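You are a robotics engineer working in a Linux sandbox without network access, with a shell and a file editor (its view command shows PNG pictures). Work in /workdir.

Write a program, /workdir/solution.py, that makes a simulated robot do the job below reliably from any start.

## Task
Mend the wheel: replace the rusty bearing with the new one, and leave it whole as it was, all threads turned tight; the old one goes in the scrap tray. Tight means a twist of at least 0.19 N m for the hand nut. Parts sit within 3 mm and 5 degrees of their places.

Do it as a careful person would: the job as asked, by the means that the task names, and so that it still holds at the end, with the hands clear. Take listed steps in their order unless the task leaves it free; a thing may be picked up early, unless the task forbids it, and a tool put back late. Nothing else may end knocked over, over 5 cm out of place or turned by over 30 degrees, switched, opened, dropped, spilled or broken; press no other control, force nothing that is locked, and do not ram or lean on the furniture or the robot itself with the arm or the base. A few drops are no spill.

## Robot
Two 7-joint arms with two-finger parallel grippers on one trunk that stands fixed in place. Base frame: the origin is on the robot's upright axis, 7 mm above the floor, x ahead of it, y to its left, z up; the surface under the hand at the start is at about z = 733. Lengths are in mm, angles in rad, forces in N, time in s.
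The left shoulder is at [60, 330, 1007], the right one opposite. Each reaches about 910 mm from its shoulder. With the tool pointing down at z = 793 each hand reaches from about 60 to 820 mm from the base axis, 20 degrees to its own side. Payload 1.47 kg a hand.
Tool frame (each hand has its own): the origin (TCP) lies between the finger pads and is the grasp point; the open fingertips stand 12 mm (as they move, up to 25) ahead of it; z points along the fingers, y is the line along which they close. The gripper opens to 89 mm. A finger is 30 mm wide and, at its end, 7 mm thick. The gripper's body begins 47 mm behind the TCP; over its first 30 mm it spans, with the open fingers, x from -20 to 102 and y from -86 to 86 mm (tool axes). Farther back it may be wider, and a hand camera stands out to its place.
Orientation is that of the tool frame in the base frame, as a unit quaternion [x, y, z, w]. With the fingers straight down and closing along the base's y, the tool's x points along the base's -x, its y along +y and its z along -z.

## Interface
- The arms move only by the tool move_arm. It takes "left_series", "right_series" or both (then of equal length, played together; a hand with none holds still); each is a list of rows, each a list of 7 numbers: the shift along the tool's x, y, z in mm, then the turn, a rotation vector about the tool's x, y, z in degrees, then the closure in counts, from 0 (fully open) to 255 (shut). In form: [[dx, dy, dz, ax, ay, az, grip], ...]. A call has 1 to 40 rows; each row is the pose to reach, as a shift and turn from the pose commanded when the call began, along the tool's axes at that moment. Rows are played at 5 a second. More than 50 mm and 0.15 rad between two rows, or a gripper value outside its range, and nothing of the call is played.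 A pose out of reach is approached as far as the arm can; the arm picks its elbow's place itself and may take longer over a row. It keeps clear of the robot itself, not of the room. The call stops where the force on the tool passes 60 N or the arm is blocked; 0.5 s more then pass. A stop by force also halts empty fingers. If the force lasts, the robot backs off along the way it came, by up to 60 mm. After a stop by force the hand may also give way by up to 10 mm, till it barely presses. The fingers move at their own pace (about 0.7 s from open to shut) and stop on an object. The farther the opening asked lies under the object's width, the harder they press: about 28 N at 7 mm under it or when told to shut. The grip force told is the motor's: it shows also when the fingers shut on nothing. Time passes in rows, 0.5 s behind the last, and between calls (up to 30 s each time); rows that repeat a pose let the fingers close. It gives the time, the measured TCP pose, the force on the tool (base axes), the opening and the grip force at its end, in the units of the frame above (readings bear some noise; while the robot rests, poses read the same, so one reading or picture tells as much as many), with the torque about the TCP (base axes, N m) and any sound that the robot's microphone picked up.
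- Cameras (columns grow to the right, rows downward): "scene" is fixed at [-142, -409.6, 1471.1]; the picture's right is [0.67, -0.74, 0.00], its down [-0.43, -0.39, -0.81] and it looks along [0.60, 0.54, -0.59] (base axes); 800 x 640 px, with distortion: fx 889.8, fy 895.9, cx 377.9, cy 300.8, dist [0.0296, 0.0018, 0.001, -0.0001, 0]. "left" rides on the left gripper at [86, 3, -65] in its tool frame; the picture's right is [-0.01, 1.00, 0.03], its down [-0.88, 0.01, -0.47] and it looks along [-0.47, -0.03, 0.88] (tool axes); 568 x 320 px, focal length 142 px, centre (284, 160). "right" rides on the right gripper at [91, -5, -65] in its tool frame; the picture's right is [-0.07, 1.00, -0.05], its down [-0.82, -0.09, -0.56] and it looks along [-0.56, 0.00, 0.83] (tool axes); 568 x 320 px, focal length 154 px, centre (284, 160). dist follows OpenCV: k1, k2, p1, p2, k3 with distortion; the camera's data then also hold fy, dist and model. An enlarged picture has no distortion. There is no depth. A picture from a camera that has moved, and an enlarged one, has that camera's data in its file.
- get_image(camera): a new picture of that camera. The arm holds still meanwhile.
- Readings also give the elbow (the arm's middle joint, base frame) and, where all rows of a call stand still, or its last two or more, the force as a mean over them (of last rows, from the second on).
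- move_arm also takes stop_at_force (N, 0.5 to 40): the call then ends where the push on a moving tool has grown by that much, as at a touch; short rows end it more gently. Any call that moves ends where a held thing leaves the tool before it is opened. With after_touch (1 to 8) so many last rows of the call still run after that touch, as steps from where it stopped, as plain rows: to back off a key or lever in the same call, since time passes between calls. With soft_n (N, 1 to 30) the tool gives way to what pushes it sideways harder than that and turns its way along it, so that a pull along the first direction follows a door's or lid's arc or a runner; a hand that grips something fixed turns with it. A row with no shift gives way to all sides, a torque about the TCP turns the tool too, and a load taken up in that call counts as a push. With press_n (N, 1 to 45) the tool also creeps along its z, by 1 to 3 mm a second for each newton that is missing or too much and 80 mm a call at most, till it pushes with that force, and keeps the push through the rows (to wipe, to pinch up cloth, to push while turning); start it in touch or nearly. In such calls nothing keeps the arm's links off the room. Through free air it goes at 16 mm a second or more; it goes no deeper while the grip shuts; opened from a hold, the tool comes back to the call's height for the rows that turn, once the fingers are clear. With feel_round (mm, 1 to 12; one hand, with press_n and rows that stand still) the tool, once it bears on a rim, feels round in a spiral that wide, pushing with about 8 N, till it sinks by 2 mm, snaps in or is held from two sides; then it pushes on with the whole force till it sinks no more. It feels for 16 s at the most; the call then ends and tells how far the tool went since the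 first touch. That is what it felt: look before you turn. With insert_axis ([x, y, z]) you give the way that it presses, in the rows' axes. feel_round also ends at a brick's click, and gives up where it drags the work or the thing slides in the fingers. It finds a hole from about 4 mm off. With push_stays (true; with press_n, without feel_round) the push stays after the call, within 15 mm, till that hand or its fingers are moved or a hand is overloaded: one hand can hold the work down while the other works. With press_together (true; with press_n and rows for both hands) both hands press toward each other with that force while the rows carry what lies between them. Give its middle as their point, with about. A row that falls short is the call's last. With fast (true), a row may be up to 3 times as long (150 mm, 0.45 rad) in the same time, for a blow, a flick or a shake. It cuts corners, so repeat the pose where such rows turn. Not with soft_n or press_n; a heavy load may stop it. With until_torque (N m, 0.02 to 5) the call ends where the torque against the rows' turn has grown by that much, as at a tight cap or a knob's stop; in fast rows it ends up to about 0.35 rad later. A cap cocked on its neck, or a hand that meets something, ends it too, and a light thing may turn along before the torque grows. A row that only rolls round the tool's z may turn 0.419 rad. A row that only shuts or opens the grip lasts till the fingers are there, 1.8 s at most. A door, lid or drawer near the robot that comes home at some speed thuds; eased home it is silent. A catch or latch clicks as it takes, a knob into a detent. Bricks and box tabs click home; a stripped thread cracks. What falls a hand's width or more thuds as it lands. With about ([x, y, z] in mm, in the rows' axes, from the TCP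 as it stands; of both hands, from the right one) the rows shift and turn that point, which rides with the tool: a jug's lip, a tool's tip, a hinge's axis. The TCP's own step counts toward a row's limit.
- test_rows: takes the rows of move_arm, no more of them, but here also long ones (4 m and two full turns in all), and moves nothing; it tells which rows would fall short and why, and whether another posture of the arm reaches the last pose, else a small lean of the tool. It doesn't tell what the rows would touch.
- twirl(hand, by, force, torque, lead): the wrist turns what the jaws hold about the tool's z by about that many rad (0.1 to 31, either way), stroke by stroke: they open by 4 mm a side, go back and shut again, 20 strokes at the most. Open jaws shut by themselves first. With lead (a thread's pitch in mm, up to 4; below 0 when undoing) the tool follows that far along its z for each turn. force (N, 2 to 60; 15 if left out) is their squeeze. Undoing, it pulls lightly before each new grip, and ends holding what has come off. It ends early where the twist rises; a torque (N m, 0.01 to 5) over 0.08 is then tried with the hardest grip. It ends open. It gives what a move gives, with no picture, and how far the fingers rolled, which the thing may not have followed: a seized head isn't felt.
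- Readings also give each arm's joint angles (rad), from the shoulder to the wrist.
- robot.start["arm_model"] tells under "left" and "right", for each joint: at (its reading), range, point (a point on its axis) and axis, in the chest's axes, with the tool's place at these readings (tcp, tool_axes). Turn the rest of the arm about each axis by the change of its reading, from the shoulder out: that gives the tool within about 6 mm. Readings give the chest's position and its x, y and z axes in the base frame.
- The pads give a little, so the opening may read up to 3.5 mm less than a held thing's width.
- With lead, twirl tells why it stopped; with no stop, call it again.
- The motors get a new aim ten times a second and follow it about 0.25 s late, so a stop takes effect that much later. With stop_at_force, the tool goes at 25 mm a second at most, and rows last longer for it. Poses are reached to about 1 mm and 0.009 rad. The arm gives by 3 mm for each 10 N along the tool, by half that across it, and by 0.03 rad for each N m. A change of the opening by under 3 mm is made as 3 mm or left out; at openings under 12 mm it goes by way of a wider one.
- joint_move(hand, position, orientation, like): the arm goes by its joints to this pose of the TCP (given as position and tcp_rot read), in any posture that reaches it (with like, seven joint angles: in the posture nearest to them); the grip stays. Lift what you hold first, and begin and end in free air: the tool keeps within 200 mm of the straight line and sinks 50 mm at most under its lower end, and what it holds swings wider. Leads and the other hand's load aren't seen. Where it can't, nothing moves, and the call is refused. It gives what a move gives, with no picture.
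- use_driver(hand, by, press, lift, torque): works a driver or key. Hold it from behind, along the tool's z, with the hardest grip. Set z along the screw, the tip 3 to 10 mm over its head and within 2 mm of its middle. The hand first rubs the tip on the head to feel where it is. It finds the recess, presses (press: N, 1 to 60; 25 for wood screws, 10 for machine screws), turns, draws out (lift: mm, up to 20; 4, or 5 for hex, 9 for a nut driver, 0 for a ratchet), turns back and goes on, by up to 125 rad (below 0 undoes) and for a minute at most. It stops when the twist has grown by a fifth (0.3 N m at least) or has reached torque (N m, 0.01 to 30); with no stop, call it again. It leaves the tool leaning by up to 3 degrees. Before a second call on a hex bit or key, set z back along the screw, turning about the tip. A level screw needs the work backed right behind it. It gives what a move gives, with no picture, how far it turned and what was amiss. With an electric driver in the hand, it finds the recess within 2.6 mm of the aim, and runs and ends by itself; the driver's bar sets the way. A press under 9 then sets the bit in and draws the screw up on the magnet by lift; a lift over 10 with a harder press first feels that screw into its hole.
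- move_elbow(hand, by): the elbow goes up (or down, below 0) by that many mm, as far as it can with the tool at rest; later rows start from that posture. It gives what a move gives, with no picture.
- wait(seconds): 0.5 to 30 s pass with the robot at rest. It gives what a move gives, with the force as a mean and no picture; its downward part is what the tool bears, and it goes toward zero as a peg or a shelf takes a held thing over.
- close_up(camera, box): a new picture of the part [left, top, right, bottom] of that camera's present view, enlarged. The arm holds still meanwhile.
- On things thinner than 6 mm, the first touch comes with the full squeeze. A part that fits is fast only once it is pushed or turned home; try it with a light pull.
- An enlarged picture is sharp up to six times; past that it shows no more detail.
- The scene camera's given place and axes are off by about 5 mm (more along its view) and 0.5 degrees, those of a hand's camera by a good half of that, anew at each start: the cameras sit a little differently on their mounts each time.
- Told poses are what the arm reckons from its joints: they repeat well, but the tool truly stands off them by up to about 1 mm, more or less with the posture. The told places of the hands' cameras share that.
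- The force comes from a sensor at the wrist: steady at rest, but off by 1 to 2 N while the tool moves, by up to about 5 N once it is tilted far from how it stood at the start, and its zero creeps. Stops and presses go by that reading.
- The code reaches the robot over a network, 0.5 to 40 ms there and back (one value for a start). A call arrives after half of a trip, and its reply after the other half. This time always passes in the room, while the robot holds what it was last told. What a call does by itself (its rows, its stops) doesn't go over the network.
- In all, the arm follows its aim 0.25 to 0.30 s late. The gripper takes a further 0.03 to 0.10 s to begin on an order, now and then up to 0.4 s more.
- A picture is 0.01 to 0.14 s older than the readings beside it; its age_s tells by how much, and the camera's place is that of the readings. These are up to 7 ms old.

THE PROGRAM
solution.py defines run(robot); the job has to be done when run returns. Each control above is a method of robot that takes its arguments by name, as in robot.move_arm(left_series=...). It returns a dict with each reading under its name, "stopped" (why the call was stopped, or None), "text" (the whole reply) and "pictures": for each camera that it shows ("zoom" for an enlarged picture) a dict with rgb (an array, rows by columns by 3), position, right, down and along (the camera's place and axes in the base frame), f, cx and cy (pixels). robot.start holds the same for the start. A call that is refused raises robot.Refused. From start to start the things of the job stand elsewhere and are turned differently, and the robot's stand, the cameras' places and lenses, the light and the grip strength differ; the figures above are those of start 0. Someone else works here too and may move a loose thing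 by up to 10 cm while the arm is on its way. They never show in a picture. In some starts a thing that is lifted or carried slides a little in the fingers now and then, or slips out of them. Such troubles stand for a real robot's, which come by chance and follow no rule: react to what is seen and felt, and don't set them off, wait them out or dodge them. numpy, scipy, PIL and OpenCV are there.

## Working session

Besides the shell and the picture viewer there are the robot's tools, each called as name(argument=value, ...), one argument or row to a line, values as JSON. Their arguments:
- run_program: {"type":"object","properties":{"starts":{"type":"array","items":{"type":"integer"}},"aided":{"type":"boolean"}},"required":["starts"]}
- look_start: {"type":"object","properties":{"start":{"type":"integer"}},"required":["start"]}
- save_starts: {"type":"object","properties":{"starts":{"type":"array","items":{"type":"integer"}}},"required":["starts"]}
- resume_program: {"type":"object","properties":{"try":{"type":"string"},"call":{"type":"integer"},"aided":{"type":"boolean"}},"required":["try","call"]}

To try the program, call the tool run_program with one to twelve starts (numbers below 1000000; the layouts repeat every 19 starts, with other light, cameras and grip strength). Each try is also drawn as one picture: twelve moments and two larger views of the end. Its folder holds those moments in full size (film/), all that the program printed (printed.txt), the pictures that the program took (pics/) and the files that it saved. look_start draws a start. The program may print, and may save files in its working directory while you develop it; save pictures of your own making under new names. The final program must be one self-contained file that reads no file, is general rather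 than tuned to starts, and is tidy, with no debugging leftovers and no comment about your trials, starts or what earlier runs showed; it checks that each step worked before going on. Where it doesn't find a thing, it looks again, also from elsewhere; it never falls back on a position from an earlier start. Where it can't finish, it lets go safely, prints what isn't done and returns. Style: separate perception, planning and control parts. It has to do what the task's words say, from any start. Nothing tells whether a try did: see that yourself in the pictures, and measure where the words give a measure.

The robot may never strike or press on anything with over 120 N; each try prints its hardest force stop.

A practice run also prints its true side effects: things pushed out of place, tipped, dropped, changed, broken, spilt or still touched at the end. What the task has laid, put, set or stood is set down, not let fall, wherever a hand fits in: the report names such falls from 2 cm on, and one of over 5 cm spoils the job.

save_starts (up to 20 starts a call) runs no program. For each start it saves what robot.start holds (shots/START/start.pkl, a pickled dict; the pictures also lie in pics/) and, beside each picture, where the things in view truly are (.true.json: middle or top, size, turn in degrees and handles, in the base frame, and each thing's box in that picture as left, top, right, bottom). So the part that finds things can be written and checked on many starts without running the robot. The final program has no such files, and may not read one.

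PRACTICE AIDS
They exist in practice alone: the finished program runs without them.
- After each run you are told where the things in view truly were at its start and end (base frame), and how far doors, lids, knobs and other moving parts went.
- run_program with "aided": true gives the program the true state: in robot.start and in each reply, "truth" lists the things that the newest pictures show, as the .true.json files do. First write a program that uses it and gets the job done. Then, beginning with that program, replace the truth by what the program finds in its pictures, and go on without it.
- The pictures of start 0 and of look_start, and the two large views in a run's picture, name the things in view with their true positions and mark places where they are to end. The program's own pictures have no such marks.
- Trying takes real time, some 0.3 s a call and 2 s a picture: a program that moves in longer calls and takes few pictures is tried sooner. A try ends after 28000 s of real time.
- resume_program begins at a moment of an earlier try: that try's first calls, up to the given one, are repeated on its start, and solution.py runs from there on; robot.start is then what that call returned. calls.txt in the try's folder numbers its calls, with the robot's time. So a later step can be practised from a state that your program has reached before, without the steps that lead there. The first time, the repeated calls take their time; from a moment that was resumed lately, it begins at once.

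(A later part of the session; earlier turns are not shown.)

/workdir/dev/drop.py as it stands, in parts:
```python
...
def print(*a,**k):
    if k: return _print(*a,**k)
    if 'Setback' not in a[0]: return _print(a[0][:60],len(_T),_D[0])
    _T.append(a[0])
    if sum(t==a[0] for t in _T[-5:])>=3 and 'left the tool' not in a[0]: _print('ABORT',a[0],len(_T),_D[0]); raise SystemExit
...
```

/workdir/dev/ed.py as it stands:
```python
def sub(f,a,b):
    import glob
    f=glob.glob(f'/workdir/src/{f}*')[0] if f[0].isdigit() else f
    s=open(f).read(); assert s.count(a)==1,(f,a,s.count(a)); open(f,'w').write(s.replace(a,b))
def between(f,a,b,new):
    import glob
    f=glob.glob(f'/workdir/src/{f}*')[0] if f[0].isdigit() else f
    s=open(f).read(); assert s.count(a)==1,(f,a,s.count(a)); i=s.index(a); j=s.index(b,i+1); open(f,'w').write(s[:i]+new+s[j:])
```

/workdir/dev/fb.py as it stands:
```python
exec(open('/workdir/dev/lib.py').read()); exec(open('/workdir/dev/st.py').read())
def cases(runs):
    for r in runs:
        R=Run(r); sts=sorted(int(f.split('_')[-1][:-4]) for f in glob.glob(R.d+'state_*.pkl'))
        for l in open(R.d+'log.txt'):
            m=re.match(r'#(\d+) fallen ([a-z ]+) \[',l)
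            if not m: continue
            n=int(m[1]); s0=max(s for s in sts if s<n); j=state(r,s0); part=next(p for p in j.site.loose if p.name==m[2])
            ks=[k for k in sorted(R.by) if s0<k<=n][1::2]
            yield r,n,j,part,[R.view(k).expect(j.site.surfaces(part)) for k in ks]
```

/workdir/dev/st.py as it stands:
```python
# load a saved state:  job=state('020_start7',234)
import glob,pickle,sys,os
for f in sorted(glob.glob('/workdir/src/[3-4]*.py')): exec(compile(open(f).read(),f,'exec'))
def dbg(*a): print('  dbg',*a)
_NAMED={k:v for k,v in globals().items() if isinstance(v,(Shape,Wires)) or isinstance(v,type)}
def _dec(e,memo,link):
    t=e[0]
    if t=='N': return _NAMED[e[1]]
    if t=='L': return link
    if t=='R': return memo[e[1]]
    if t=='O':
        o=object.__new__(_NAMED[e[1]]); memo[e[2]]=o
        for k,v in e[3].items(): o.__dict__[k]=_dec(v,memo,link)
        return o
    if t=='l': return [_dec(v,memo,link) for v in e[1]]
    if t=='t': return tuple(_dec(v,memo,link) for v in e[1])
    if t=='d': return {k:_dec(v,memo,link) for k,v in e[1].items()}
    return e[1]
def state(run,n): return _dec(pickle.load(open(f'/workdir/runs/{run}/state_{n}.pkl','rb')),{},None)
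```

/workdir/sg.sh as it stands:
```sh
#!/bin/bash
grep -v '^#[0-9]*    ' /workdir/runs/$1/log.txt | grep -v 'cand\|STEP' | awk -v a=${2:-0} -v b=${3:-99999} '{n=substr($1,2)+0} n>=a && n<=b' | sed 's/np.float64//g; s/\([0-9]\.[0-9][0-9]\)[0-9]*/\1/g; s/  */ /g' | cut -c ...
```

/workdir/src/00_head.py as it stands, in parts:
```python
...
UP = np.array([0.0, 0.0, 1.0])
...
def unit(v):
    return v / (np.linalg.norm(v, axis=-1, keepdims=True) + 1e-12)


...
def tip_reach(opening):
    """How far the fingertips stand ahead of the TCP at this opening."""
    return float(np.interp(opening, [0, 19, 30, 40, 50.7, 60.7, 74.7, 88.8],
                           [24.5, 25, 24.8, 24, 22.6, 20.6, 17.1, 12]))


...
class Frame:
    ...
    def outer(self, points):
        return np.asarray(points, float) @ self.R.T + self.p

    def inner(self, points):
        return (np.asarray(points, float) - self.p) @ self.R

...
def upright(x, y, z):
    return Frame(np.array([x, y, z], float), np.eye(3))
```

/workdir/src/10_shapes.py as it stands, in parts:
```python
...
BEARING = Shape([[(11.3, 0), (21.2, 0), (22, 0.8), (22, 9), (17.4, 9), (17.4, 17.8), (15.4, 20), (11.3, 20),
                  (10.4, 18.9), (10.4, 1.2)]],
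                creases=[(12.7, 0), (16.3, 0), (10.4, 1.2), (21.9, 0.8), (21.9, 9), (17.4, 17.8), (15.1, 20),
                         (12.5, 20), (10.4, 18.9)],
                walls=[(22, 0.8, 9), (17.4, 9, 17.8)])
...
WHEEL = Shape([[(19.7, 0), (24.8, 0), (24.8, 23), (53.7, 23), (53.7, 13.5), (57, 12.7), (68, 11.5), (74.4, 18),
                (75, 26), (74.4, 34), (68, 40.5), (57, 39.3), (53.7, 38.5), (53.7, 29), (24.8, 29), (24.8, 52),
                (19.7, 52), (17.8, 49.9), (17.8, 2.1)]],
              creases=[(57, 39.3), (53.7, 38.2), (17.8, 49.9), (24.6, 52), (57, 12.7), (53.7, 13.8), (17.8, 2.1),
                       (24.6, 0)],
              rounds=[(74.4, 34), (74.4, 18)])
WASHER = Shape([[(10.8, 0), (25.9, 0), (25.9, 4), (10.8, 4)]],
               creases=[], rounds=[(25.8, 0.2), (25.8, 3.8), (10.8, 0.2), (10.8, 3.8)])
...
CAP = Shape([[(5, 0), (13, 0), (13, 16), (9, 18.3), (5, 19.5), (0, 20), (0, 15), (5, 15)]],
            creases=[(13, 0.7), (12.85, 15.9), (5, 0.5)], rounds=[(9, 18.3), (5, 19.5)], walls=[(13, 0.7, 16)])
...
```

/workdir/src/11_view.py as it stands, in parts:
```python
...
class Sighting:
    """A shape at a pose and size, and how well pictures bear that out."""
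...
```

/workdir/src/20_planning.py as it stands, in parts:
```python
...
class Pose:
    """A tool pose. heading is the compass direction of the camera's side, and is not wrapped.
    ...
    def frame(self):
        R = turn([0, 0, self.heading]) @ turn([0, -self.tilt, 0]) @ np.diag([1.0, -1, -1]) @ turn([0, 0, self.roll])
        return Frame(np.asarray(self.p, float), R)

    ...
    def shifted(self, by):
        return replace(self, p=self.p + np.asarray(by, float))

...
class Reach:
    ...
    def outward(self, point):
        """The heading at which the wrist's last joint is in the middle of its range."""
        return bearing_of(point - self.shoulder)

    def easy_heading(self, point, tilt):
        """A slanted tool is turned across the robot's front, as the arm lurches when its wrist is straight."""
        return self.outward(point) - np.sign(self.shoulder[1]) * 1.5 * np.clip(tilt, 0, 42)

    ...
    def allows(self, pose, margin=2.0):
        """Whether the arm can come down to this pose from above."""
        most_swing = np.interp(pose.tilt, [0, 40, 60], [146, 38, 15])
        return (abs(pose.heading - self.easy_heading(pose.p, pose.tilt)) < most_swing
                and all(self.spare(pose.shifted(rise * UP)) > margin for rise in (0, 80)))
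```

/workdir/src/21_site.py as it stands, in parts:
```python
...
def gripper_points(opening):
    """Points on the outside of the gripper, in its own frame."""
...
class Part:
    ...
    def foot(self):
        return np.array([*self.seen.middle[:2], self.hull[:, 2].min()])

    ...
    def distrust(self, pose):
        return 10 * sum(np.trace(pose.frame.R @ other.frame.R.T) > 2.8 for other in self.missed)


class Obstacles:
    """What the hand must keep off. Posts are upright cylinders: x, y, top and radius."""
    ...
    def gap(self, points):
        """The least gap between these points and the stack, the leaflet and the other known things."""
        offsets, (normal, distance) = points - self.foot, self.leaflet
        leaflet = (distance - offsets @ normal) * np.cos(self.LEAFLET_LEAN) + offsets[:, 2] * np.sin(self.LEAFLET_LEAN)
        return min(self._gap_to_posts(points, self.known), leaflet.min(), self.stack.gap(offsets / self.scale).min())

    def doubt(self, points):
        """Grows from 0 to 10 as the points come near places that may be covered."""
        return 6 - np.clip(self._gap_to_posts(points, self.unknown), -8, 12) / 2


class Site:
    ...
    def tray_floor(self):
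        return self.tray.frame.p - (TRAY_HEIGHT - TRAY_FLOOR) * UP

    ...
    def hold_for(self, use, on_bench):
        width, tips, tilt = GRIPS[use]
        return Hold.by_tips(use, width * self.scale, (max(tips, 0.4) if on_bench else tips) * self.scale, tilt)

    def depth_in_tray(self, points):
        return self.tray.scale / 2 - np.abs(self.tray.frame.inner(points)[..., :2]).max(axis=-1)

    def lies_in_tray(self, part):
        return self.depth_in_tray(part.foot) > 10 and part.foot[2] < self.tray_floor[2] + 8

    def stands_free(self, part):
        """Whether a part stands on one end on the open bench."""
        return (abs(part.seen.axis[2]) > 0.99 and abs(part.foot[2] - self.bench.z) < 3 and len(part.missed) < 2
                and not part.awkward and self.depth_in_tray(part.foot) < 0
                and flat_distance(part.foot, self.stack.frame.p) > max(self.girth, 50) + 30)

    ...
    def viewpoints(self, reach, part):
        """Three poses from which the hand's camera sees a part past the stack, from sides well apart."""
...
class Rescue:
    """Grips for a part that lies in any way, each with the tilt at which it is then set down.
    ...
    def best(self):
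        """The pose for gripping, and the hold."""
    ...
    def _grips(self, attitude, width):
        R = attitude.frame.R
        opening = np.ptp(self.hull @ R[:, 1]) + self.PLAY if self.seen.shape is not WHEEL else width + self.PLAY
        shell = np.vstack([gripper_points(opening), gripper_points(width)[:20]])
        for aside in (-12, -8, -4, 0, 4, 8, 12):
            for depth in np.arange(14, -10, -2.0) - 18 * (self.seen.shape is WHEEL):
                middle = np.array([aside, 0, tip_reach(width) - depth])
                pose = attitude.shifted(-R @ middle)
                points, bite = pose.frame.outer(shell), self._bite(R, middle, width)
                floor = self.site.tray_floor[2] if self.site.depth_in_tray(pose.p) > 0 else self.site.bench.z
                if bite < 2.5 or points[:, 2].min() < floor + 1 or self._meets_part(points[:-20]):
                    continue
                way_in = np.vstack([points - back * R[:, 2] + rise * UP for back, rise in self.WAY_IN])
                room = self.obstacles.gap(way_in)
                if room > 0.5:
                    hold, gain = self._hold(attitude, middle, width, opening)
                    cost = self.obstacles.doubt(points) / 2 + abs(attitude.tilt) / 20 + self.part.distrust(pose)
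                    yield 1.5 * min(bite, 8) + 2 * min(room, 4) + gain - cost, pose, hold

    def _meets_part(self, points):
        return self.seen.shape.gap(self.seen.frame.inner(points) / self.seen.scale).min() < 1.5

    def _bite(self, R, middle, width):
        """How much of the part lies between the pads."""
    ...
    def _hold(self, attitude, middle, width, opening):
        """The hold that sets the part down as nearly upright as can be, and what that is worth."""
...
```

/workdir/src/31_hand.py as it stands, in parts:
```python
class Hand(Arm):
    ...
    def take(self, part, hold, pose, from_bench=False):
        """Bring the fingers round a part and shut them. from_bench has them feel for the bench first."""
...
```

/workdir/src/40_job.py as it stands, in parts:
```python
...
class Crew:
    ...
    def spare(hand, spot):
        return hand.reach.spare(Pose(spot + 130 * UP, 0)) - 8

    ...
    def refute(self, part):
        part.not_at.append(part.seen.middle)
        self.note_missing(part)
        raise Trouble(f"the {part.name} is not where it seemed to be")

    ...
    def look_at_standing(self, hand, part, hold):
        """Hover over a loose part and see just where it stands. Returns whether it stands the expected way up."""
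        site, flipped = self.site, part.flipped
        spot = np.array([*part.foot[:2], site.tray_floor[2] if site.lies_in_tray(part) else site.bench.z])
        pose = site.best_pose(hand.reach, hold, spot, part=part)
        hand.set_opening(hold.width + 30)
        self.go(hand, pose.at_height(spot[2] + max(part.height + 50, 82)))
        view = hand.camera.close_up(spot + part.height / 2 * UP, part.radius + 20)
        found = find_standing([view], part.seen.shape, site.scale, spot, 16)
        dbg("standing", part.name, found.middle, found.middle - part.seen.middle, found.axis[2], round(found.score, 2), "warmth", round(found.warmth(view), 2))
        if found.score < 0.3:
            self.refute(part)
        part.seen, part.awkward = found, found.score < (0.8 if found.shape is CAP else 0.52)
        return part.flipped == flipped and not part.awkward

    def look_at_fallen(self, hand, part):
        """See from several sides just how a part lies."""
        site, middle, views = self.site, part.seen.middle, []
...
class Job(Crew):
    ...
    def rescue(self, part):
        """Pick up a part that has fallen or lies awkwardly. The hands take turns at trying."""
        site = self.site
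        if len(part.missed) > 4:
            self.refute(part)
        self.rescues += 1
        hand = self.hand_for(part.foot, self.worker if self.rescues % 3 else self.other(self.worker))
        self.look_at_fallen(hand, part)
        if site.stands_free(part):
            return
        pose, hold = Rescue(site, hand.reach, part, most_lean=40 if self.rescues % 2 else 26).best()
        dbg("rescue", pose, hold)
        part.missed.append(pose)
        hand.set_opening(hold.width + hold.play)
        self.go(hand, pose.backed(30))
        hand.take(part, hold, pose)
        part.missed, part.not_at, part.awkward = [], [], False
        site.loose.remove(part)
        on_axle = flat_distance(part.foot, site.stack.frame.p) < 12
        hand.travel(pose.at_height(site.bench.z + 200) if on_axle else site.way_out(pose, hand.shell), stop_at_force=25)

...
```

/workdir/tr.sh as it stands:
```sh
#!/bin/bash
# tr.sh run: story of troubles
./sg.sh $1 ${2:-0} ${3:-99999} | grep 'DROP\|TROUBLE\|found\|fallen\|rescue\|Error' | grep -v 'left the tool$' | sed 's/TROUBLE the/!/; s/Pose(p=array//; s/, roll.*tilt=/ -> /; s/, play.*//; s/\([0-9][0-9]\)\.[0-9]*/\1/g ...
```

```bash
cd /workdir; cat > /tmp/a.py <<'E'
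exec(open('/workdir/dev/fb.py').read())
j=state('032_start116',287)
s=j.site
for p in s.loose: print(p.name,p.foot.round(),p.awkward,len(p.missed), s.stands_free(p))
print('tray',s.tray.frame.p, s.stack.frame.p, s.bench.sides, j.worker.name)
part=next(p for p in s.loose if p.name=='washer')
for h in j.hands:
    hold=s.hold_for('washer',True)
    for hd in range(-180,180,30):
        pose=hold.pose(part.foot,hd)
        ob=Obstacles(s,part,part.foot)
        sh=gripper_points(hold.width+hold.play)
        print(h.name,hd,round(h.reach.spare(pose),1),round(h.reach.spare(pose.shifted(80*UP)),1),h.reach.allows(pose),round(ob.gap(np.vstack([pose.frame.outer(sh)+r*UP for r in (0,25,50)])),1))
    for t in (0,10,22,45,60): print(t,h.reach.spare(Pose(part.foot,h.reach.outward(part.foot),t)),h.reach.spare(Pose(part.foot,h.reach.easy_heading(part.foot,t),t)))
E
python /tmp/a.py; ./tr.sh 032_start116 | head -30 | cut -c1-160
```

```text
cap [514.  78. 742.] False 0 True
nut [484.  18. 742.] False 0 True
rusty bearing [ 539. -105.  746.] False 0 False
washer [790.  74. 741.] True 0 False
tray [ 538.51 -104.97  771.5 ] [613.14   6.92 741.5 ] [(array([0.69, 0.72, 0.  ]), np.float64(285.0)), (array([-0.72,  0.69,  0.  ]), np.float64(267.5)), (array([-0.69, -0.72,  0.  ]), np.float64(282.5)), (array([ 0.75, -0.66, -0.  ]), np.float64(182.5))] left
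left -180 -48.6 -53.6 False 10.9
left -150 -48.6 -53.6 False 7.4
left -120 -48.6 -53.6 False 29.3
left -90 -48.6 -53.6 False 22.9
left -60 -48.6 -53.6 False 1.2
left -30 -48.6 -53.6 False 0.2
left 0 -48.6 -53.6 False 14.5
left 30 -48.6 -53.6 False 29.5
left 60 -48.6 -53.6 False 29.3
left 90 -48.6 -53.6 False 37.6
left 120 -48.6 -53.6 False 40.5
left 150 -48.6 -53.6 False 40.8
0 -48.83364319826728 -48.83364319826728
10 -7.8776710875364415 -9.304275369089396
22 34.78731451896124 20.83151169173243
45 -44.80244054072945 4.52835100145785
60 -171.06047669875318 4.721640222187602
right -180 -109.5 -114.1 False 10.9
right -150 -109.5 -114.1 False 7.4
right -120 -109.5 -114.1 False 29.3
right -90 -109.5 -114.1 False 22.9
right -60 -109.5 -114.1 False 1.2
right -30 -109.5 -114.1 False 0.2
right 0 -109.5 -114.1 False 14.5
right 30 -109.5 -114.1 False 29.5
right 60 -109.5 -114.1 False 29.3
right 90 -109.5 -114.1 False 37.6
right 120 -109.5 -114.1 False 40.5
right 150 -109.5 -114.1 False 40.8
0 -109.78684979241598 -109.78684979241598
10 -68.77915118835074 -70.20259706868092
22 -25.890088983693317 -39.807193262846
45 11.632948110875532 -54.74420052262542
60 -110.41863456858437 -53.316008245909984
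#71 found new bearing [438 133 750] [0. 0. 1.] 0.87
#232 ! washer is not where it seemed to be 
#242 found washer [791 75 743] [0. 0. 1.] 0.97
#252 fallen washer [790 73 743] [-1.2 -1.7 -0.24] [-0.0 -0.0 1. ] 0.9 3
#252 ! fingers cannot get at the washer 
#263 fallen washer [790 74 742] [-0.0 0.2 -0.3 ] [-0.0 -0.0 1. ] 0.9 3
#263 ! fingers cannot get at the washer 
#274 fallen washer [790 74 742] [-0.0 0.1 -0.75] [ 0.0 -0.0 1. ] 0.8 3
#274 ! fingers cannot get at the washer 
#285 fallen washer [790 74 742 ] [-0.0 -0.2 0.8 ] [-0. -0.0 1. ] 0.9 3
#285 ! fingers cannot get at the washer 
#296 fallen washer [790 74 742] [ 0.2 0.1 -0.26] [-0. -0.0 1. ] 0.9 3
#296 ! fingers cannot get at the washer 
#307 fallen washer [790 74 743] [-0.2 -0.0 1.2 ] [ 0. -0.0 1. ] 0.8 3
#307 ! fingers cannot get at the washer 
#318 fallen washer [790 74 743] [-0.0 0.0 0.05] [-0.0 -0.0 1. ] 0.9 3
#318 ! fingers cannot get at the washer 
#329 fallen washer [790 74 743] [ 0.4 -0.2 0.06] [-0.0 -0.0 1. ] 0.9 3
#329 ! fingers cannot get at the washer 
#340 fallen washer [790 74 742] [-0.3 0.0 -1.02] [-0.0 -0.0 1. ] 0.9 3
#340 ! fingers cannot get at the washer 
#351 fallen washer [790 74 744] [-0.2 0.2 1.13] [-0. -0.0 1. ] 0.9 3
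#351 ! fingers cannot get at the washer 
#362 fallen washer [790 74 743] [ 0.2 -0.3 -0.71] [-0.0 -0.0 1. ] 0.9 3
#362 ! fingers cannot get at the washer 
#373 fallen washer [790 74 743] [-0.0 0.0 -0.27] [-0.0 -0.0 1. ] 0.9 3
#373 ! fingers cannot get at the washer 
#384 fallen washer [790 74 743] [0.1 0.1 0.63] [-0.0 -0.0 1. ] 0.9 3
#384 ! fingers cannot get at the washer 
#395 fallen washer [790 74 741] [ 0.0 0.0 -1.85] [-0.0 -0.0 1. ] 0.9 3
```

View /workdir/runs/032_start116/film.png

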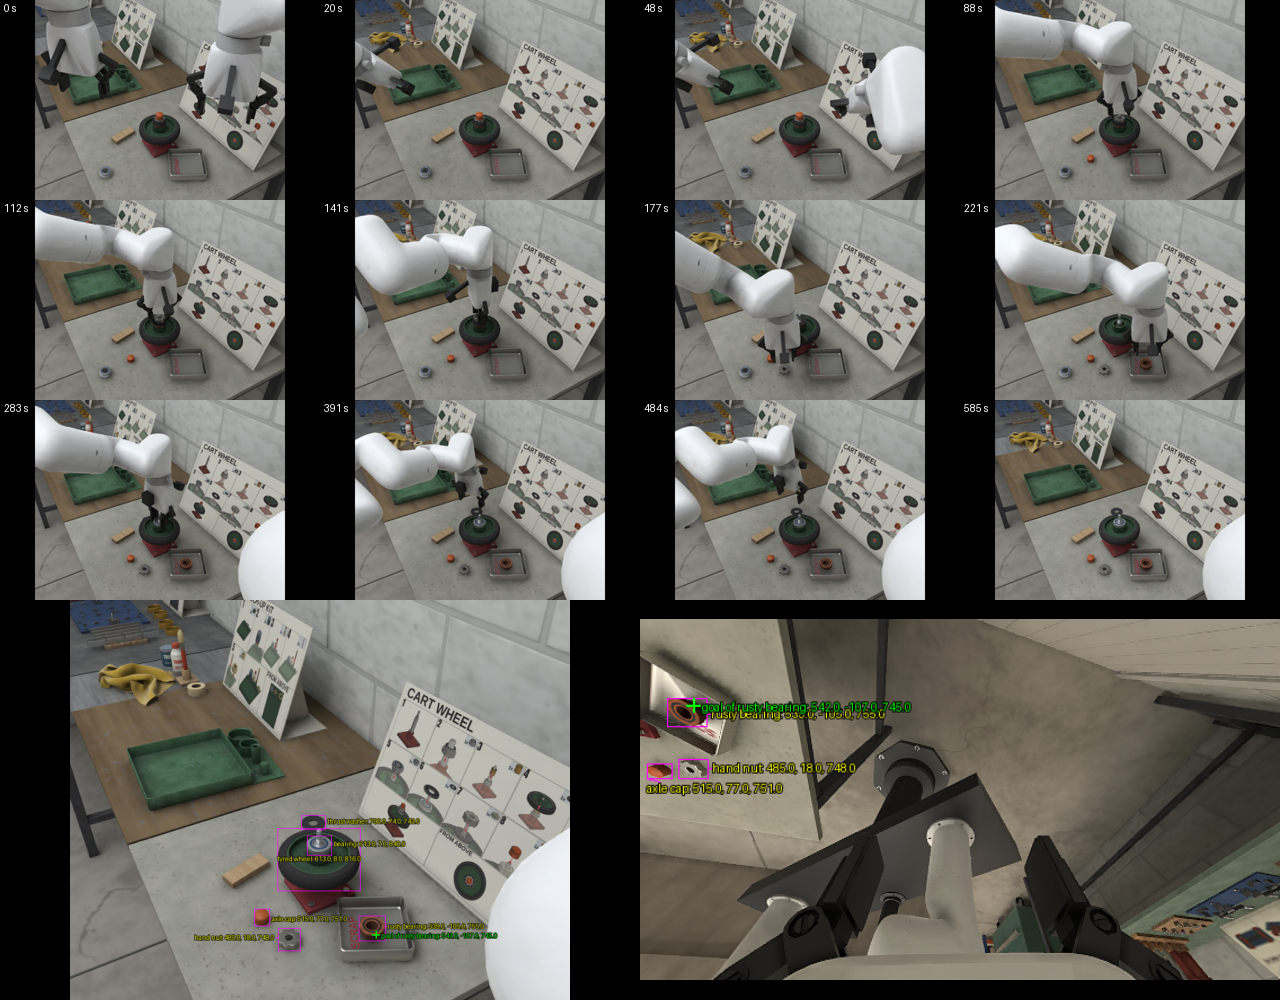

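```bash
cd /workdir; cat src/30_control.py src/31_hand.py; grep "set down" runs/032_start116/log.txt
```

```text
# ======================================================================================
# Control
# ======================================================================================

class Link:
    """The robot, with its latest readings and the number of snaps that it has heard."""

    def __init__(self, robot):
        self.robot, self.readings = robot, robot.start
        self.snaps = 0

    def call(self, name, **arguments):
        try:
            reply = getattr(self.robot, name)(**arguments)
        except self.robot.Refused as refusal:
            raise Trouble(f"{name} was refused: {refusal}") from refusal
        if "left_position" in reply:
            self.readings = reply
        self.snaps += any("heard" in line and "snap" in line for line in reply["text"].splitlines())
        return reply


class Camera:
    def __init__(self, link, name, arm=None):
        self.link, self.name, self.arm = link, name, arm
        self.mount = upright(0, 0, 0)

    def _view(self, picture):
        return View(picture, self.mount, self.arm and (self.arm.tool, self.arm.opening))

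    def look(self):
        return self._view(self.link.call("get_image", camera=self.name)["pictures"][self.name])

    def close_up(self, point, radius, wide=None):
        """An enlarged picture of a ball of that radius; the plain one if it is out of view."""
        wide = wide or self.look()
        if not wide.frames(wide.project(point)):
            return wide
        pixels = wide.project(point + radius * unit(lattice(np.eye(3), 1, 1)))
        low, high = np.maximum(pixels.min(axis=0), 0), np.minimum(pixels.max(axis=0), wide.size)
        half = np.maximum(high - low, wide.size[1] / 6) / 2
        middle = np.clip((low + high) / 2, half, wide.size - half)
        box = [int(round(v)) for v in (*(middle - half), *(middle + half))]
        return self._view(self.link.call("close_up", camera=self.name, box=box)["pictures"]["zoom"])

    def finger_views(self):
        wide = self.look()
        return [self.close_up(self.arm.tool.outer([0, y, -2]), 22, wide) for y in (-46, 46)]


class Arm:
    """One arm. It keeps track of the pose last commanded, from which the robot counts its rows."""
    SHUT = 255.0
    SHORT = "out of reach"

    def __init__(self, link, name):
        self.link, self.name = link, name
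        self.side = 1 if name == "left" else -1
        self.reach = Reach(link.robot.start, name)
        self.camera = Camera(link, name, self)
        self.aim = self.tool
        self.pose = Pose.of(self.aim, near=Pose(UP, self.reach.outward(self.aim.p) + self.wrist_turn))
        self.closure = 0.0
        self.first_pose = self.pose
        self.first_posture = [float(angle) for angle in self._read("joint angles")]
        self.hampered = False

    def _read(self, key):
        return self.link.readings[f"{self.name}_{key}"]

    @property
    def tool(self):
        return Frame(np.array(self._read("position"), float), Rotation.from_quat(self._read("tcp_rot")).as_matrix())

    @property
    def opening(self):
        return float(self._read("opening"))

    @property
    def force(self):
        return np.array(self.link.readings.get(f"{self.name}_mean force", self._read("ft_force")), float)

    @property
    def moment(self):
        return np.array(self._read("moment"), float)

    @property
    def wrist_turn(self):
        """By how much the wrist's last joint has turned the heading from the middle of its range."""
        return self.side * np.degrees(self._read("joint angles")[6])

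    @property
    def twisted(self):
        """Whether the upper arm has crept round so far that the shoulder may lurch or come to its end."""
        return abs(self._read("joint angles")[2]) > max(1.4, abs(self.first_posture[2]) + 0.3)

    def _rows(self, poses):
        relative = [self.aim.inverse() @ pose.frame for pose in poses]
        return [[float(v) for v in (*frame.p, *Rotation.from_matrix(frame.R).as_rotvec(degrees=True), self.closure)]
                for frame in relative]

    def _play(self, rows, **options):
        reply = self.link.call("move_arm", **{f"{self.name}_series": rows}, **options)
        return reply["stopped"] or (self.SHORT if self.SHORT in reply["text"] else None)

    def _take_measured_pose(self):
        self.aim = self.tool
        self.pose = Pose.of(self.aim, near=self.pose)

    def move(self, *goals, step=45.0, swing=8.0, dwell=0, **options):
        """Go through these poses in straight lines. Returns why it stopped early, or None."""
        poses = []
        for goal in goals:
            poses += (poses[-1] if poses else self.pose).steps_to(goal, step, swing)
        poses += poses[-1:] * dwell
        while poses:
            count = next((i for i, pose in enumerate(poses[:40]) if self.pose.angle_to(pose) > 165), 40)
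            batch, poses = poses[:count], poses[count:]
            stopped = self._play(self._rows(batch), **options)
            if stopped:
                self.pose = min(batch, key=lambda pose: np.linalg.norm(pose.frame.R - self.tool.R))
                self._take_measured_pose()
                if stopped == self.SHORT:
                    self.hampered = True
                    raise Trouble(f"the {self.name} arm cannot go on")
                return stopped
            self.aim, self.pose = batch[-1].frame, batch[-1]
        return None

    def travel(self, *goals, **options):
        """Move through free air, and make sure of having arrived."""
        stopped = self.move(*goals, **options)
        miss = self.tool.p - self.aim.p
        if stopped or np.linalg.norm(miss) > 6:
            self._take_measured_pose()
            self.hampered = "left the tool" not in str(stopped)
            raise Trouble(f"the {self.name} arm did not get there: {stopped}")
        lean = Rotation.from_matrix(self.tool.R @ self.aim.R.T).as_rotvec(degrees=True)
        self.aim = Frame(self.aim.p + 0.4 * miss, turn(0.4 * lean) @ self.aim.R)

    def unwind(self):
        """Go back by the joints to the pose and posture that the arm had at first."""
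        pose, self.hampered = self.first_pose, False
        self.link.call("joint_move", hand=self.name, position=[float(v) for v in pose.p], like=self.first_posture,
                       orientation=[float(v) for v in Rotation.from_matrix(pose.frame.R).as_quat()])
        self.pose = pose
        self._take_measured_pose()

    def set_opening(self, opening):
        """The opening that the fingers take with the next move."""
        self.closure = float(np.clip(self.SHUT * (1 - opening / FULL_OPENING), 0, self.SHUT))

    def grip(self, opening):
        self.set_opening(opening)
        self._play([[0.0] * 6 + [self.closure]])


class Hand(Arm):
    """An arm's dealings with a part: taking, setting down, pressing home and screwing."""
    PITCH = 1.75
    STROKE = 270.0
    TIGHT = 0.33

    def __init__(self, link, name):
        super().__init__(link, name)
        self.part = self.hold = self.carried = None

    @property
    def shell(self):
        """Outer points of the gripper and of what it holds, in the tool's frame."""
        points = [gripper_points(self.opening), [(0, 0, tip_reach(self.opening))]]
        if self.part:
            hull = self.part.seen.shape.hull
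            points += [self.carried.outer(hull[::len(hull) // 100] * self.part.seen.scale), [self.hold.foot]]
        return np.vstack(points)

    @property
    def middle_heading(self):
        """The heading at which the wrist, pointing down, could turn equally far both ways."""
        return self.pose.heading - self.wrist_turn

    @property
    def has_hold(self):
        return abs(self.opening - self.hold.width) < 4

    def touch_down(self, pose, force=3.0, doubt=4.0):
        """Go down, slowly once within doubt of a pose, till the hand bears. Returns how far over the pose that is."""
        near = pose.shifted(doubt * UP)
        touched = self.pose.p[2] > near.p[2] + 1 and self.move(near, stop_at_force=force)
        if not (touched or self.move(pose.shifted(-(doubt + force) * UP), step=1.6, stop_at_force=force)):
            raise Trouble("there is nothing to bear on")
        self.check_hold()
        return float(self.tool.p[2] - pose.p[2])

    def feel_in(self):
        """Feel round with a light push till the held part sinks."""
        down = [float(v) for v in -self.aim.R[2]]
        self._play([[0.0] * 6 + [self.closure]], press_n=10, feel_round=5, insert_axis=down)
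        self._take_measured_pose()
        self.check_hold()

    def press(self, force, lowest):
        """Push down in steps, up to this force, a snap or this height, and ease off again.

        The arm bends under the load, so each step also takes back the drift and lean that this has caused.
        """
        free, snaps, opening, first = self.force, self.link.snaps, self.opening, self.pose
        start, aside = Pose.of(self.tool, near=first), np.zeros(2)
        for _ in range(16):
            load, now = self.force - free, Pose.of(self.tool, near=first)
            if load[2] > force or self.link.snaps > snaps or now.p[2] < lowest or abs(self.opening - opening) > 6:
                break
            aside = 0.4 * aside + load[:2] / 7 + (start.p - now.p)[:2]
            goal = self.pose.shifted([*aside, -min(3.5, (force - load[2]) / 2.5 + 0.6)])
            if self.move(replace(goal, tilt=goal.tilt + start.tilt - now.tilt), step=2.5):
                break
        dbg("pressed", load, self.tool.p[2] - lowest, self.link.snaps)
        self.move(replace(first, p=self.tool.p), step=8)
        self.check_hold()

    def close_on(self, width):
        self.grip(0)
        if abs(self.opening - width) > 3.6:
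            raise Trouble(f"the fingers shut to {self.opening:.0f} mm, not {width:.0f}")

    def check_hold(self):
        if self.part and not self.has_hold:
            raise Trouble(f"the {self.part.name} has left the fingers")

    def note_hold(self, part, hold):
        self.part, self.hold = part, replace(hold, width=self.opening)
        self.carried = self.tool.inverse() @ part.seen.frame
        self.carried = self.carried.shifted(-self.tool.inner(part.seen.middle) * [0, 1, 0])

    def take(self, part, hold, pose, from_bench=False):
        """Bring the fingers round a part and shut them. from_bench has them feel for the bench first."""
        if from_bench:
            sweep = (tip_reach(hold.width) - tip_reach(hold.width + hold.play)) * np.cos(np.radians(hold.tilt))
            rise = self.touch_down(pose.shifted(-(sweep + 0.4) * UP))
            blocked = rise > 2.5
            self.move(pose.shifted(rise * UP))
        else:
            near = pose.shifted(5 * unit(self.pose.p - pose.p))
            blocked = self.move(near, stop_at_force=5) or self.move(pose, step=2.0, stop_at_force=5)
            blocked = blocked and np.linalg.norm(self.tool.p - pose.p) > 2.5
        if blocked:
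            raise Trouble(f"a finger met something beside the {part.name}")
        self.close_on(hold.width)
        self.note_hold(part, replace(hold, foot=self.tool.inner(pose.frame.outer(hold.foot)) * [1, 0, 1]))

    def lift(self, by, step=10.0):
        self.travel(self.pose.shifted(by * UP), step=step)
        self.check_hold()

    def work_free(self, by):
        """Lift the held part along the axle. Where it sticks, twist it to and fro under a growing pull."""
        start, foot = self.pose, self.pose.frame.outer(self.hold.foot)
        for pull, twist in enumerate((14, -17, 9, -11) * 3, start=5):
            if not self.move(self.pose.at_height(start.p[2] + by), step=8, stop_at_force=6):
                return self.check_hold()
            self.check_hold()
            risen = self.tool.p[2] - start.p[2]
            self.move(self.hold.pose(foot + (risen + pull) * UP, start.heading + twist), swing=4)
        raise Trouble(f"the {self.part.name} sticks on the axle")

    def forget_part(self):
        self.part.seen = replace(self.part.seen, frame=self.tool @ self.carried)
        self.part = self.hold = self.carried = None

    def let_go(self):
        self.grip(self.hold.width + self.hold.play)
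        self.forget_part()

    def _along_thread(self, pose, angle):
        return replace(pose, heading=pose.heading + angle).shifted(self.PITCH * angle / 360 * UP)

    def _regrip(self, pose):
        """Let go of the nut, swing the fingers round it to this pose and take it again."""
        self.grip(self.hold.width + self.hold.play)
        self.travel(pose, swing=23)
        self.close_on(self.hold.width)

    def _is_on_thread(self):
        """A light pull on the held nut tells whether its thread has hold."""
        pose, height = self.pose, self.tool.p[2]
        self.move(pose.at_height(height + 3), dwell=1)
        risen = self.tool.p[2] - height
        self.move(pose)
        return risen < 1.3

    def turn_back(self):
        self.travel(self._along_thread(self.pose, self.STROKE), swing=23)

    def unscrew(self):
        """Turn the held nut off its thread, stroke by stroke."""
        heading = self.pose.heading
        for _ in range(14):
            self.turn_back()
            if not self._is_on_thread():
                return
            self._regrip(replace(self.pose, heading=heading))
        raise Trouble("the nut does not come off")

    def screw_on(self, home):
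        """Turn the held nut, which bears on its thread, down to the pose home and tighten it."""
        lowest = home.p[2] + 0.6
        start, caught = home.at_height(max(self.tool.p[2] - 1.0, lowest)), False
        for stroke in range(16):
            end = self._along_thread(start, -self.STROKE)
            self.move(start)
            if self.move(end, swing=23 if end.p[2] > home.p[2] else 8, until_torque=0.15):
                self.check_hold()
                if self._tighten(end.heading - 20):
                    return
            elif not caught:
                caught = self._is_on_thread()
                if not caught and stroke >= 2:
                    raise Trouble("the nut does not find its thread")
            start = replace(home, heading=home.heading + wrap(self.pose.heading - home.heading, 45))
            start = start.at_height(max(self.pose.p[2] if caught else self.tool.p[2], lowest))
            self._regrip(start)
            start = start if caught else start.shifted(-UP)
        raise Trouble("the nut does not come tight")

    def _tighten(self, last_heading):
        """Turn on in steps, small ones where it is stiff. Returns whether the twist came up to the mark."""
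        angle = 0.0
        while self.pose.heading > last_heading:
            angle = 0.55 if self.moment[2] > 0.14 else min(angle + 0.6, 6)
            self.move(self._along_thread(self.pose, -angle))
            self.check_hold()
            if self.moment[2] > self.TIGHT:
                dbg("tight", self.moment[2])
                return True
        return False


#83 set down cap [514.34  77.55 741.5 ] 110.93125217355468
#149 set down nut [484.34  17.55 741.5 ] -156.3774973432964
#162 set down washer [724.34  87.55 741.5 ] -0.05485868376758063
#177 set down rusty bearing [ 538.5  -105.07  745.5 ] -162.2904233729275
```

```bash
cd /workdir; cat dev/drop.py dev/lay.py; cat build.sh; cat dev/shim.py | head -70; git status --short 2>/dev/null | head; ls
```

```text
# ---- dev: induced drops ----
_rng=np.random.default_rng(); _D=[0]; _play0=Arm._play; HAZ=0.016; MAXD=3; MAXCALLS=1300
def _pl(self,rows,**o):
    if getattr(self,'part',None) and not o and self.closure==255 and _D[0]<MAXD and self.part.name not in _D and np.abs(np.array(rows)[-1,:3]).max()>20 and self.has_hold and abs(self.force[2])<9:
        k=_rng.geometric(HAZ)-1
        if k<len(rows):
            _D[0]+=1; _D.append(self.part.name); dbg('DROP',self.part.name)
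            c=255*(1-(self.opening+7)/88.8)
            _play0(self,rows[:k]+[r[:6]+[c] for r in (rows+rows[-1:]*3)[k:k+3]][:40-k]); _play0(self,[[0.0]*6+[255.0]])
            return 'the held thing left the tool'
    return _play0(self,rows,**o)
Arm._play=_pl
_T=[]
def print(*a,**k):
    if k: return _print(*a,**k)
    if 'Setback' not in a[0]: return _print(a[0][:60],len(_T),_D[0])
    _T.append(a[0])
    if sum(t==a[0] for t in _T[-5:])>=3 and 'left the tool' not in a[0]: _print('ABORT',a[0],len(_T),_D[0]); raise SystemExit
_r2=run
def run(robot):
    try: _r2(robot)
    except SystemExit: pass
# ---- dev: lay the cap / new bearing on its side, let the program right it ----
_st=Job.step; _K=[0]; _rng=np.random.default_rng()
def _step2(self):
    site=self.site
    if site and self.wanted and 'cap' not in site.mounted and not self.missing and not any(h.part for h in self.hands) and all(site.stands_free(p) for p in site.loose):
        part=self.wanted['cap']
        hand=self.hand_for(part.foot,self.hands[_K[0]%2])
        self.pick_up(hand,part,"cap's rim")
        if not hand.part: return True
        if _K[0]>=4: self.park(hand); _print('laid',_K[0],'calls',_N[0]); raise SystemExit
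        _K[0]+=1
        hold=replace(hand.hold,tilt=60,foot=hand.hold.foot-26*upward(60))
        res=[(*(site.stack.frame.p+[*_rng.uniform(-150,150,2),0]),60) for _ in range(3)]
        spot=site.free_spot(25,[(hand.reach,hold)],res)
        pose=site.best_pose(hand.reach,hold,spot)
        self.go(hand,pose.shifted(30*UP)); hand.move(pose,stop_at_force=4); dbg('DROP',spot)
        hand.let_go(); hand.lift(60); self.note_missing(part)
        return True
    return _st(self)
Job.step=_step2
#!/bin/bash
# build.sh [run call] : development build ; build.sh final : clean build
cd /workdir
if [ "$1" = final ]; then cat src/*.py | grep -v '^ *dbg(' > solution.py; python -m py_compile solution.py; exit; fi
cat src/*.py dev/shim.py > solution.py
if [ -n "$1" ]; then python -c "
import base64,zlib
print('RESUME=($2,',repr(base64.b64encode(zlib.compress(open('runs/$1/state_$2.pkl','rb').read())).decode()),')')" >> solution.py; else echo 'RESUME=None' >> solution.py; fi
[ -n "$3" ] && cat $3 >> solution.py
python -m py_compile solution.py

# ---- dev shim ----
import pickle as _pk, time as _time
np.set_printoptions(precision=2, suppress=True, linewidth=170)
_LOG=open('log.txt','w'); _VIEWS=[]; _N=[0]; MAXCALLS=1000
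def dbg(*a):
    print(f'#{_N[0]}',*a,file=_LOG,flush=True)
def offered(giver,taker):
    o=replace(giver.part.seen, frame=giver.tool @ giver.carried)
    view = taker.camera.close_up(o.middle, 35)
    found = refine([view], scan([view], [o], lattice(np.eye(3), 5, 1), 0.7)[0], np.eye(3))
    return (found.middle - o.middle) @ taker.tool.R, found.score
_print=print
def print(*a,**k):
    _print(*a,**k) if k else _print(*[str(x).replace('arm did not get there: stopped in row','').replace('Setback: the','!')[:64] for x in a])
_call=Link.call
def _c(self,name,**kw):
    if _N[0]>MAXCALLS: _print('CALL CAP'); raise SystemExit
    r=_call(self,name,**kw); _N[0]+=1
    if 'left_position' in r:
        for h in ('left','right'):
            if h+'_series' in kw or kw.get('hand')==h or (name=='wait' and r[h+'_finger_force']>5):
                F=Frame(np.array(r[h+'_position']),Rotation.from_quat(r[h+'_tcp_rot']).as_matrix()); P=Pose.of(F)
                extra=[l for l in r['text'].split('\n') if not l.startswith(('left_','right_','chest','t:','stops so far','left joints','right joints'))]
                dbg(f"   {name[:5]} {h[0]} t={r['t']} p={F.p} h={P.heading:.1f} tl={P.tilt:.1f} F={r[h+'_ft_force']} Mz={r[h+'_moment'][2]} o={r[h+'_opening']} q={np.round(r[h+'_joint angles'],1)}",
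                    {k:v for k,v in kw.items() if not k.endswith('series')} or '', [e.replace('the force on the tool changed by as much as was asked','dF').split('; the commanded')[0][:150] for e in extra] or '')
    return r
Link.call=_c
_view=Camera._view
def _v(self,picture):
    v=_view(self,picture); v.n=_N[0]
    _VIEWS.append((_N[0],self.name,{k:x for k,x in picture.items() if k!='rgb'},(self.mount.p,self.mount.R),v.hand and (v.hand[0].p,v.hand[0].R,v.hand[1])))
    return v
Camera._view=_v
_run=run
def run(robot):
    t=_time.time(); c=_time.process_time()
    try: _run(robot)
    except SystemExit: pass
    finally:
        _pk.dump(_VIEWS,open('views.pkl','wb')); dbg('real',_time.time()-t,'cpu',_time.process_time()-c)

# ---- state saving for resume ----
import io as _io, os as _os
def _named():
    g=globals(); d={k:v for k,v in g.items() if isinstance(v,(Shape,Wires)) or (isinstance(v,type) and v.__module__==Shape.__module__)}
    return d
def _enc(o,memo):
    for k,v in _NAMED.items():
        if v is o: return ('N',k)
    if isinstance(o,Link): return ('L',)
    if type(o).__name__ in _NAMED and type(o) is _NAMED[type(o).__name__]:
        if id(o) in memo: return ('R',id(o))
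        memo[id(o)]=1; return ('O',type(o).__name__,id(o),{k:_enc(v,memo) for k,v in o.__dict__.items()})
    if isinstance(o,list): return ('l',[_enc(v,memo) for v in o])
    if isinstance(o,tuple): return ('t',[_enc(v,memo) for v in o])
    if isinstance(o,dict): return ('d',{k:_enc(v,memo) for k,v in o.items()})
    return ('v',o)
def _dec(e,memo,link):
    t=e[0]
    if t=='N': return _NAMED[e[1]]
    if t=='L': return link
    if t=='R': return memo[e[1]]
    if t=='O':
        o=object.__new__(_NAMED[e[1]]); memo[e[2]]=o
        for k,v in e[3].items(): o.__dict__[k]=_dec(v,memo,link)
        return o
    if t=='l': return [_dec(v,memo,link) for v in e[1]]
    if t=='t': return tuple(_dec(v,memo,link) for v in e[1])
    if t=='d': return {k:_dec(v,memo,link) for k,v in e[1].items()}
__pycache__
build.sh
dev
f.sh
lg.sh
pics
runs
sg.sh
shots
solution.py
src
start0
tools_list.py
tr.sh
```

```bash
cd /workdir; cat > /tmp/e.py <<'E'
exec(open('/workdir/dev/ed.py').read())
sub('21','''    def lies_in_tray(self, part):''','''    def over_floor(self, points):
        """How far the lowest of these points is over the bench, or over the tray's floor."""
        in_tray = self.depth_in_tray(points[points[:, 2].argmin()]) > 0
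        return points[:, 2].min() - (self.tray_floor[2] if in_tray else self.bench.z)

    def lies_in_tray(self, part):''')
between('21','''        for aside in (-12, -8, -4, 0, 4, 8, 12):''','''    def _meets_part''','''        depths = np.arange(14, -10, -2.0) - 18 * (self.seen.shape is WHEEL)
        for aside, depth in itertools.product(range(-12, 13, 4), depths):
            pose = attitude.shifted(-R @ [aside, 0, tip_reach(width) - depth])
            sunk = max(0.4 - self.site.over_floor(pose.frame.outer(shell)), 0)
            pose = pose.shifted(sunk * UP)
            points, middle = pose.frame.outer(shell), pose.frame.inner(self.seen.middle)
            bite = self._bite(R, middle, width)
            if sunk > 7 or bite < min(2.5, self.wall_length / 2) or self._meets_part(points[:-20]):
                continue
            room = self.obstacles.gap(np.vstack([points - back * R[:, 2] + rise * UP for back, rise in self.WAY_IN]))
            if room > 0.5:
                hold, gain = self._hold(attitude, middle, width, opening)
                cost = self.obstacles.doubt(points) / 2 + abs(attitude.tilt) / 20 + self.part.distrust(pose)
                yield 1.5 * min(bite, 8) + 2 * min(room, 4) + gain - cost - (sunk > 0), pose, hold

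''')
sub('40','''            self.refute(part)
        part.seen = found

''','''            self.refute(part)
        part.seen = found
        if site.over_floor(part.hull) < 2.5:
            part.seen = replace(found, frame=found.frame.shifted(-site.over_floor(part.hull) * UP))

''')
sub('40','''        hand.take(part, hold, pose)
        part.missed, part.not_at, part.awkward''','''        hand.take(part, hold, pose, from_bench=site.over_floor(pose.frame.outer(gripper_points(hold.width))) < 1)
        part.missed, part.not_at, part.awkward''')
E
cat dev/ed.py; cp -r src /tmp/src_before; python /tmp/e.py; grep -n "def _grips" -A26 src/21_site.py; cat dev/lib.py | head -30
```

```text
def sub(f,a,b):
    import glob
    f=glob.glob(f'/workdir/src/{f}*')[0] if f[0].isdigit() else f
    s=open(f).read(); assert s.count(a)==1,(f,a,s.count(a)); open(f,'w').write(s.replace(a,b))
def between(f,a,b,new):
    import glob
    f=glob.glob(f'/workdir/src/{f}*')[0] if f[0].isdigit() else f
    s=open(f).read(); assert s.count(a)==1,(f,a,s.count(a)); i=s.index(a); j=s.index(b,i+1); open(f,'w').write(s[:i]+new+s[j:])
348:    def _grips(self, attitude, width):
349-        R = attitude.frame.R
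350-        opening = np.ptp(self.hull @ R[:, 1]) + self.PLAY if self.seen.shape is not WHEEL else width + self.PLAY
351-        shell = np.vstack([gripper_points(opening), gripper_points(width)[:20]])
352-        depths = np.arange(14, -10, -2.0) - 18 * (self.seen.shape is WHEEL)
353-        for aside, depth in itertools.product(range(-12, 13, 4), depths):
354-            pose = attitude.shifted(-R @ [aside, 0, tip_reach(width) - depth])
355-            sunk = max(0.4 - self.site.over_floor(pose.frame.outer(shell)), 0)
356-            pose = pose.shifted(sunk * UP)
357-            points, middle = pose.frame.outer(shell), pose.frame.inner(self.seen.middle)
358-            bite = self._bite(R, middle, width)
359-            if sunk > 7 or bite < min(2.5, self.wall_length / 2) or self._meets_part(points[:-20]):
360-                continue
361-            room = self.obstacles.gap(np.vstack([points - back * R[:, 2] + rise * UP for back, rise in self.WAY_IN]))
362-            if room > 0.5:
363-                hold, gain = self._hold(attitude, middle, width, opening)
364-                cost = self.obstacles.doubt(points) / 2 + abs(attitude.tilt) / 20 + self.part.distrust(pose)
365-                yield 1.5 * min(bite, 8) + 2 * min(room, 4) + gain - cost - (sunk > 0), pose, hold
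366-
367-    def _meets_part(self, points):
368-        return self.seen.shape.gap(self.seen.frame.inner(points) / self.seen.scale).min() < 1.5
369-
370-    def _bite(self, R, middle, width):
371-        """How much of the part lies between the pads."""
372-        def depth_in_pad(points):
373-            return np.minimum(15 - np.abs(points[..., 0]), tip_reach(width) - points[..., 2])
374-
import glob,pickle,re,json,os,sys,time
for f in sorted(glob.glob('/workdir/src/[0-2]*.py')): exec(compile(open(f).read(),f,'exec'))
np.set_printoptions(precision=2,suppress=True,linewidth=170)
class Run:
    def __init__(s,name):
        s.d=f'/workdir/runs/{name}/'; s.meta=pickle.load(open(s.d+'views.pkl','rb'))
        fs=[f for f in sorted(glob.glob(s.d+'pics/*.json'),key=lambda f:int(os.path.basename(f).split('_')[0])) if 'true' not in f and not os.path.basename(f).startswith('000')]
        s.files={}; j=0
        for m in s.meta:
            while True:
                c=json.load(open(fs[j])); j+=1
                if np.allclose(c['position'],m[2]['position']) and c['f']==m[2]['f'] and c['cx']==m[2]['cx']: break
            s.files[m[0]]=fs[j-1][:-5]+'.png'
        s.by={m[0]:m for m in s.meta}
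    def view(s,n):
        n,cam,pic,off,hand=s.by[n]
        v=View(dict(pic,rgb=cv2.imread(s.files[n])[:,:,::-1]),Frame(*off) if isinstance(off,tuple) else upright(*off),hand and (Frame(hand[0],hand[1]),hand[2])); v.cam=cam; v.n=n; return v
def draw(v,*ss,h=320,label=''):
    im=np.ascontiguousarray(v.rgb[:,:,::-1]).astype(np.uint8)
    for s,col in zip(ss,[(0,255,0),(0,0,255),(255,0,255),(255,255,0)]*9):
        if s is None: continue
        for u in v.project(s.edges(v)[0]): cv2.circle(im,tuple((u*4).round().astype(int)),3,col,-1,cv2.LINE_AA,2)
    im=cv2.resize(im,(int(im.shape[1]*h/im.shape[0]),h),interpolation=cv2.INTER_AREA)
    cv2.putText(im,f"{getattr(v,'n','')} {label}",(3,14),0,0.5,(0,255,255),1); return im
def mont(ims,cols,out='/workdir/pics/b.png'):
    H=max(i.shape[0] for i in ims); ims=[np.pad(i,((0,H-i.shape[0]),(0,0),(0,0))) for i in ims]
    rows=[np.hstack(ims[i:i+cols]) for i in range(0,len(ims),cols)]; W=max(r.shape[1] for r in rows)
    cv2.imwrite(out,np.vstack([np.pad(r,((0,0),(0,W-r.shape[1]),(0,0))) for r in rows]))
```

```bash
cd /workdir; cat > /tmp/e.py <<'E'
exec(open('/workdir/dev/ed.py').read())
between('21','''        in_tray = self.depth_in_tray(points[points''','''    def lies_in_tray''','''        return (points[:, 2] - np.where(self.depth_in_tray(points) > 0, self.tray_floor[2], self.bench.z)).min()

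''')
sub('40','if site.over_floor(part.hull) < 2.5:','if abs(site.over_floor(part.hull)) < 2.5:')
E
python /tmp/e.py; cat > /tmp/a.py <<'E'
exec(open('/workdir/dev/fb.py').read())
j=state('032_start116',287)
s=j.site; h=j.hands[0]
part=next(p for p in s.loose if p.name=='washer')
d=unit((part.foot-h.reach.shoulder)*[1,1,0]+[0,200,0])
for shape,nm in ((WASHER,'w'),(CAP,'cap'),(BEARING,'b'),(WHEEL,'wheel')):
  for r in (700,740,770,800,830,860,890):
    p=h.reach.shoulder+d*r
    part.seen=Sighting(shape,upright(p[0],p[1],s.bench.z),s.scale); t=time.time()
    try:
        pose,hold=Rescue(s,h.reach,part,40).best(); out=(round(pose.heading-h.reach.outward(p)),pose.tilt,hold.foot.round(1),hold.tilt,round(s.over_floor(pose.frame.outer(gripper_points(hold.width))),1))
    except Trouble as e: out=str(e)
    try: vp=len(s.viewpoints(h.reach,part))
    except Trouble as e: vp=0
    print(nm,r,round(h.reach.spare(Pose(part.foot+15*UP,0))),out,vp,round(time.time()-t,1))
E
python /tmp/a.py
```

```text
w 700 25 (24, 0, array([-12. ,   0. ,  23.3]), np.float64(0.0), np.float64(0.4)) 3 0.5
w 740 -15 (124, -20, array([14.4,  0. , 23.5]), np.float64(-19.999999999999996), np.float64(0.4)) 3 0.2
w 770 -45 (144, -20, array([14.4,  0. , 23.5]), np.float64(-19.999999999999996), np.float64(0.4)) 3 0.1
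w 800 -75 (24, 22, array([-14.7,  -0. ,  23.4]), np.float64(22.0), np.float64(0.4)) 3 0.1
w 830 -105 (-36, 45, array([-14.8,   0. ,  23.7]), np.float64(45.00000000000001), np.float64(0.4)) 3 0.0
w 860 -135 the fingers cannot get at the washer 0 0.0
w 890 -165 the fingers cannot get at the washer 0 0.1
cap 700 25 (4, 0, array([-12. ,   0. ,  26.3]), np.float64(0.0), np.float64(1.4)) 3 0.8
cap 740 -15 (124, -20, array([ 3.2, -0. , 29.7]), np.float64(-19.999999999999996), np.float64(0.5)) 3 0.3
cap 770 -45 (144, -20, array([ 3.2,  0. , 29.7]), np.float64(-19.999999999999996), np.float64(0.5)) 3 0.3
cap 800 -75 (4, 22, array([-15.5,   0. ,  25.6]), np.float64(22.0), np.float64(0.9)) 3 0.1
cap 830 -105 (-36, 45, array([-18.7,   0. ,  23.6]), np.float64(45.00000000000001), np.float64(1.6)) 3 0.0
cap 860 -135 the fingers cannot get at the washer 0 0.0
cap 890 -165 the fingers cannot get at the washer 0 0.1
b 700 25 (4, 0, array([-12. ,   0. ,  24.2]), np.float64(0.0), np.float64(0.4)) 3 0.6
b 740 -15 (-56, 22, array([-14. ,   0. ,  24.7]), np.float64(22.0), np.float64(0.4)) 3 0.2
b 770 -45 (44, 22, array([-14. ,  -0. ,  24.7]), np.float64(22.0), np.float64(0.4)) 3 0.2
b 800 -75 (24, 22, array([-14. ,   0. ,  24.7]), np.float64(22.0), np.float64(0.4)) 3 0.1
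b 830 -105 (-36, 45, array([-14.8,  -0. ,  24.6]), np.float64(45.00000000000001), np.float64(0.4)) 3 0.0
b 860 -135 the fingers cannot get at the washer 0 0.0
b 890 -165 the fingers cannot get at the washer 0 0.1
wheel 700 25 (4, 0, array([-12. ,   0. ,  51.6]), np.float64(0.0), np.float64(28.5)) 3 0.8
wheel 740 -15 (124, -20, array([ 4.4,  0. , 56.1]), np.float64(-19.999999999999996), np.float64(27.4)) 3 0.3
wheel 770 -45 (144, -20, array([ 4.4, -0. , 56.1]), np.float64(-19.999999999999996), np.float64(27.4)) 3 0.2
wheel 800 -75 (4, 22, array([-21.2,   0. ,  51.8]), np.float64(22.0), np.float64(28.9)) 3 0.1
wheel 830 -105 (-36, 45, array([-29.3,  -0. ,  48.4]), np.float64(45.00000000000001), np.float64(28.0)) 3 0.0
wheel 860 -135 the fingers cannot get at the washer 0 0.0
wheel 890 -165 the fingers cannot get at the washer 0 0.1
```

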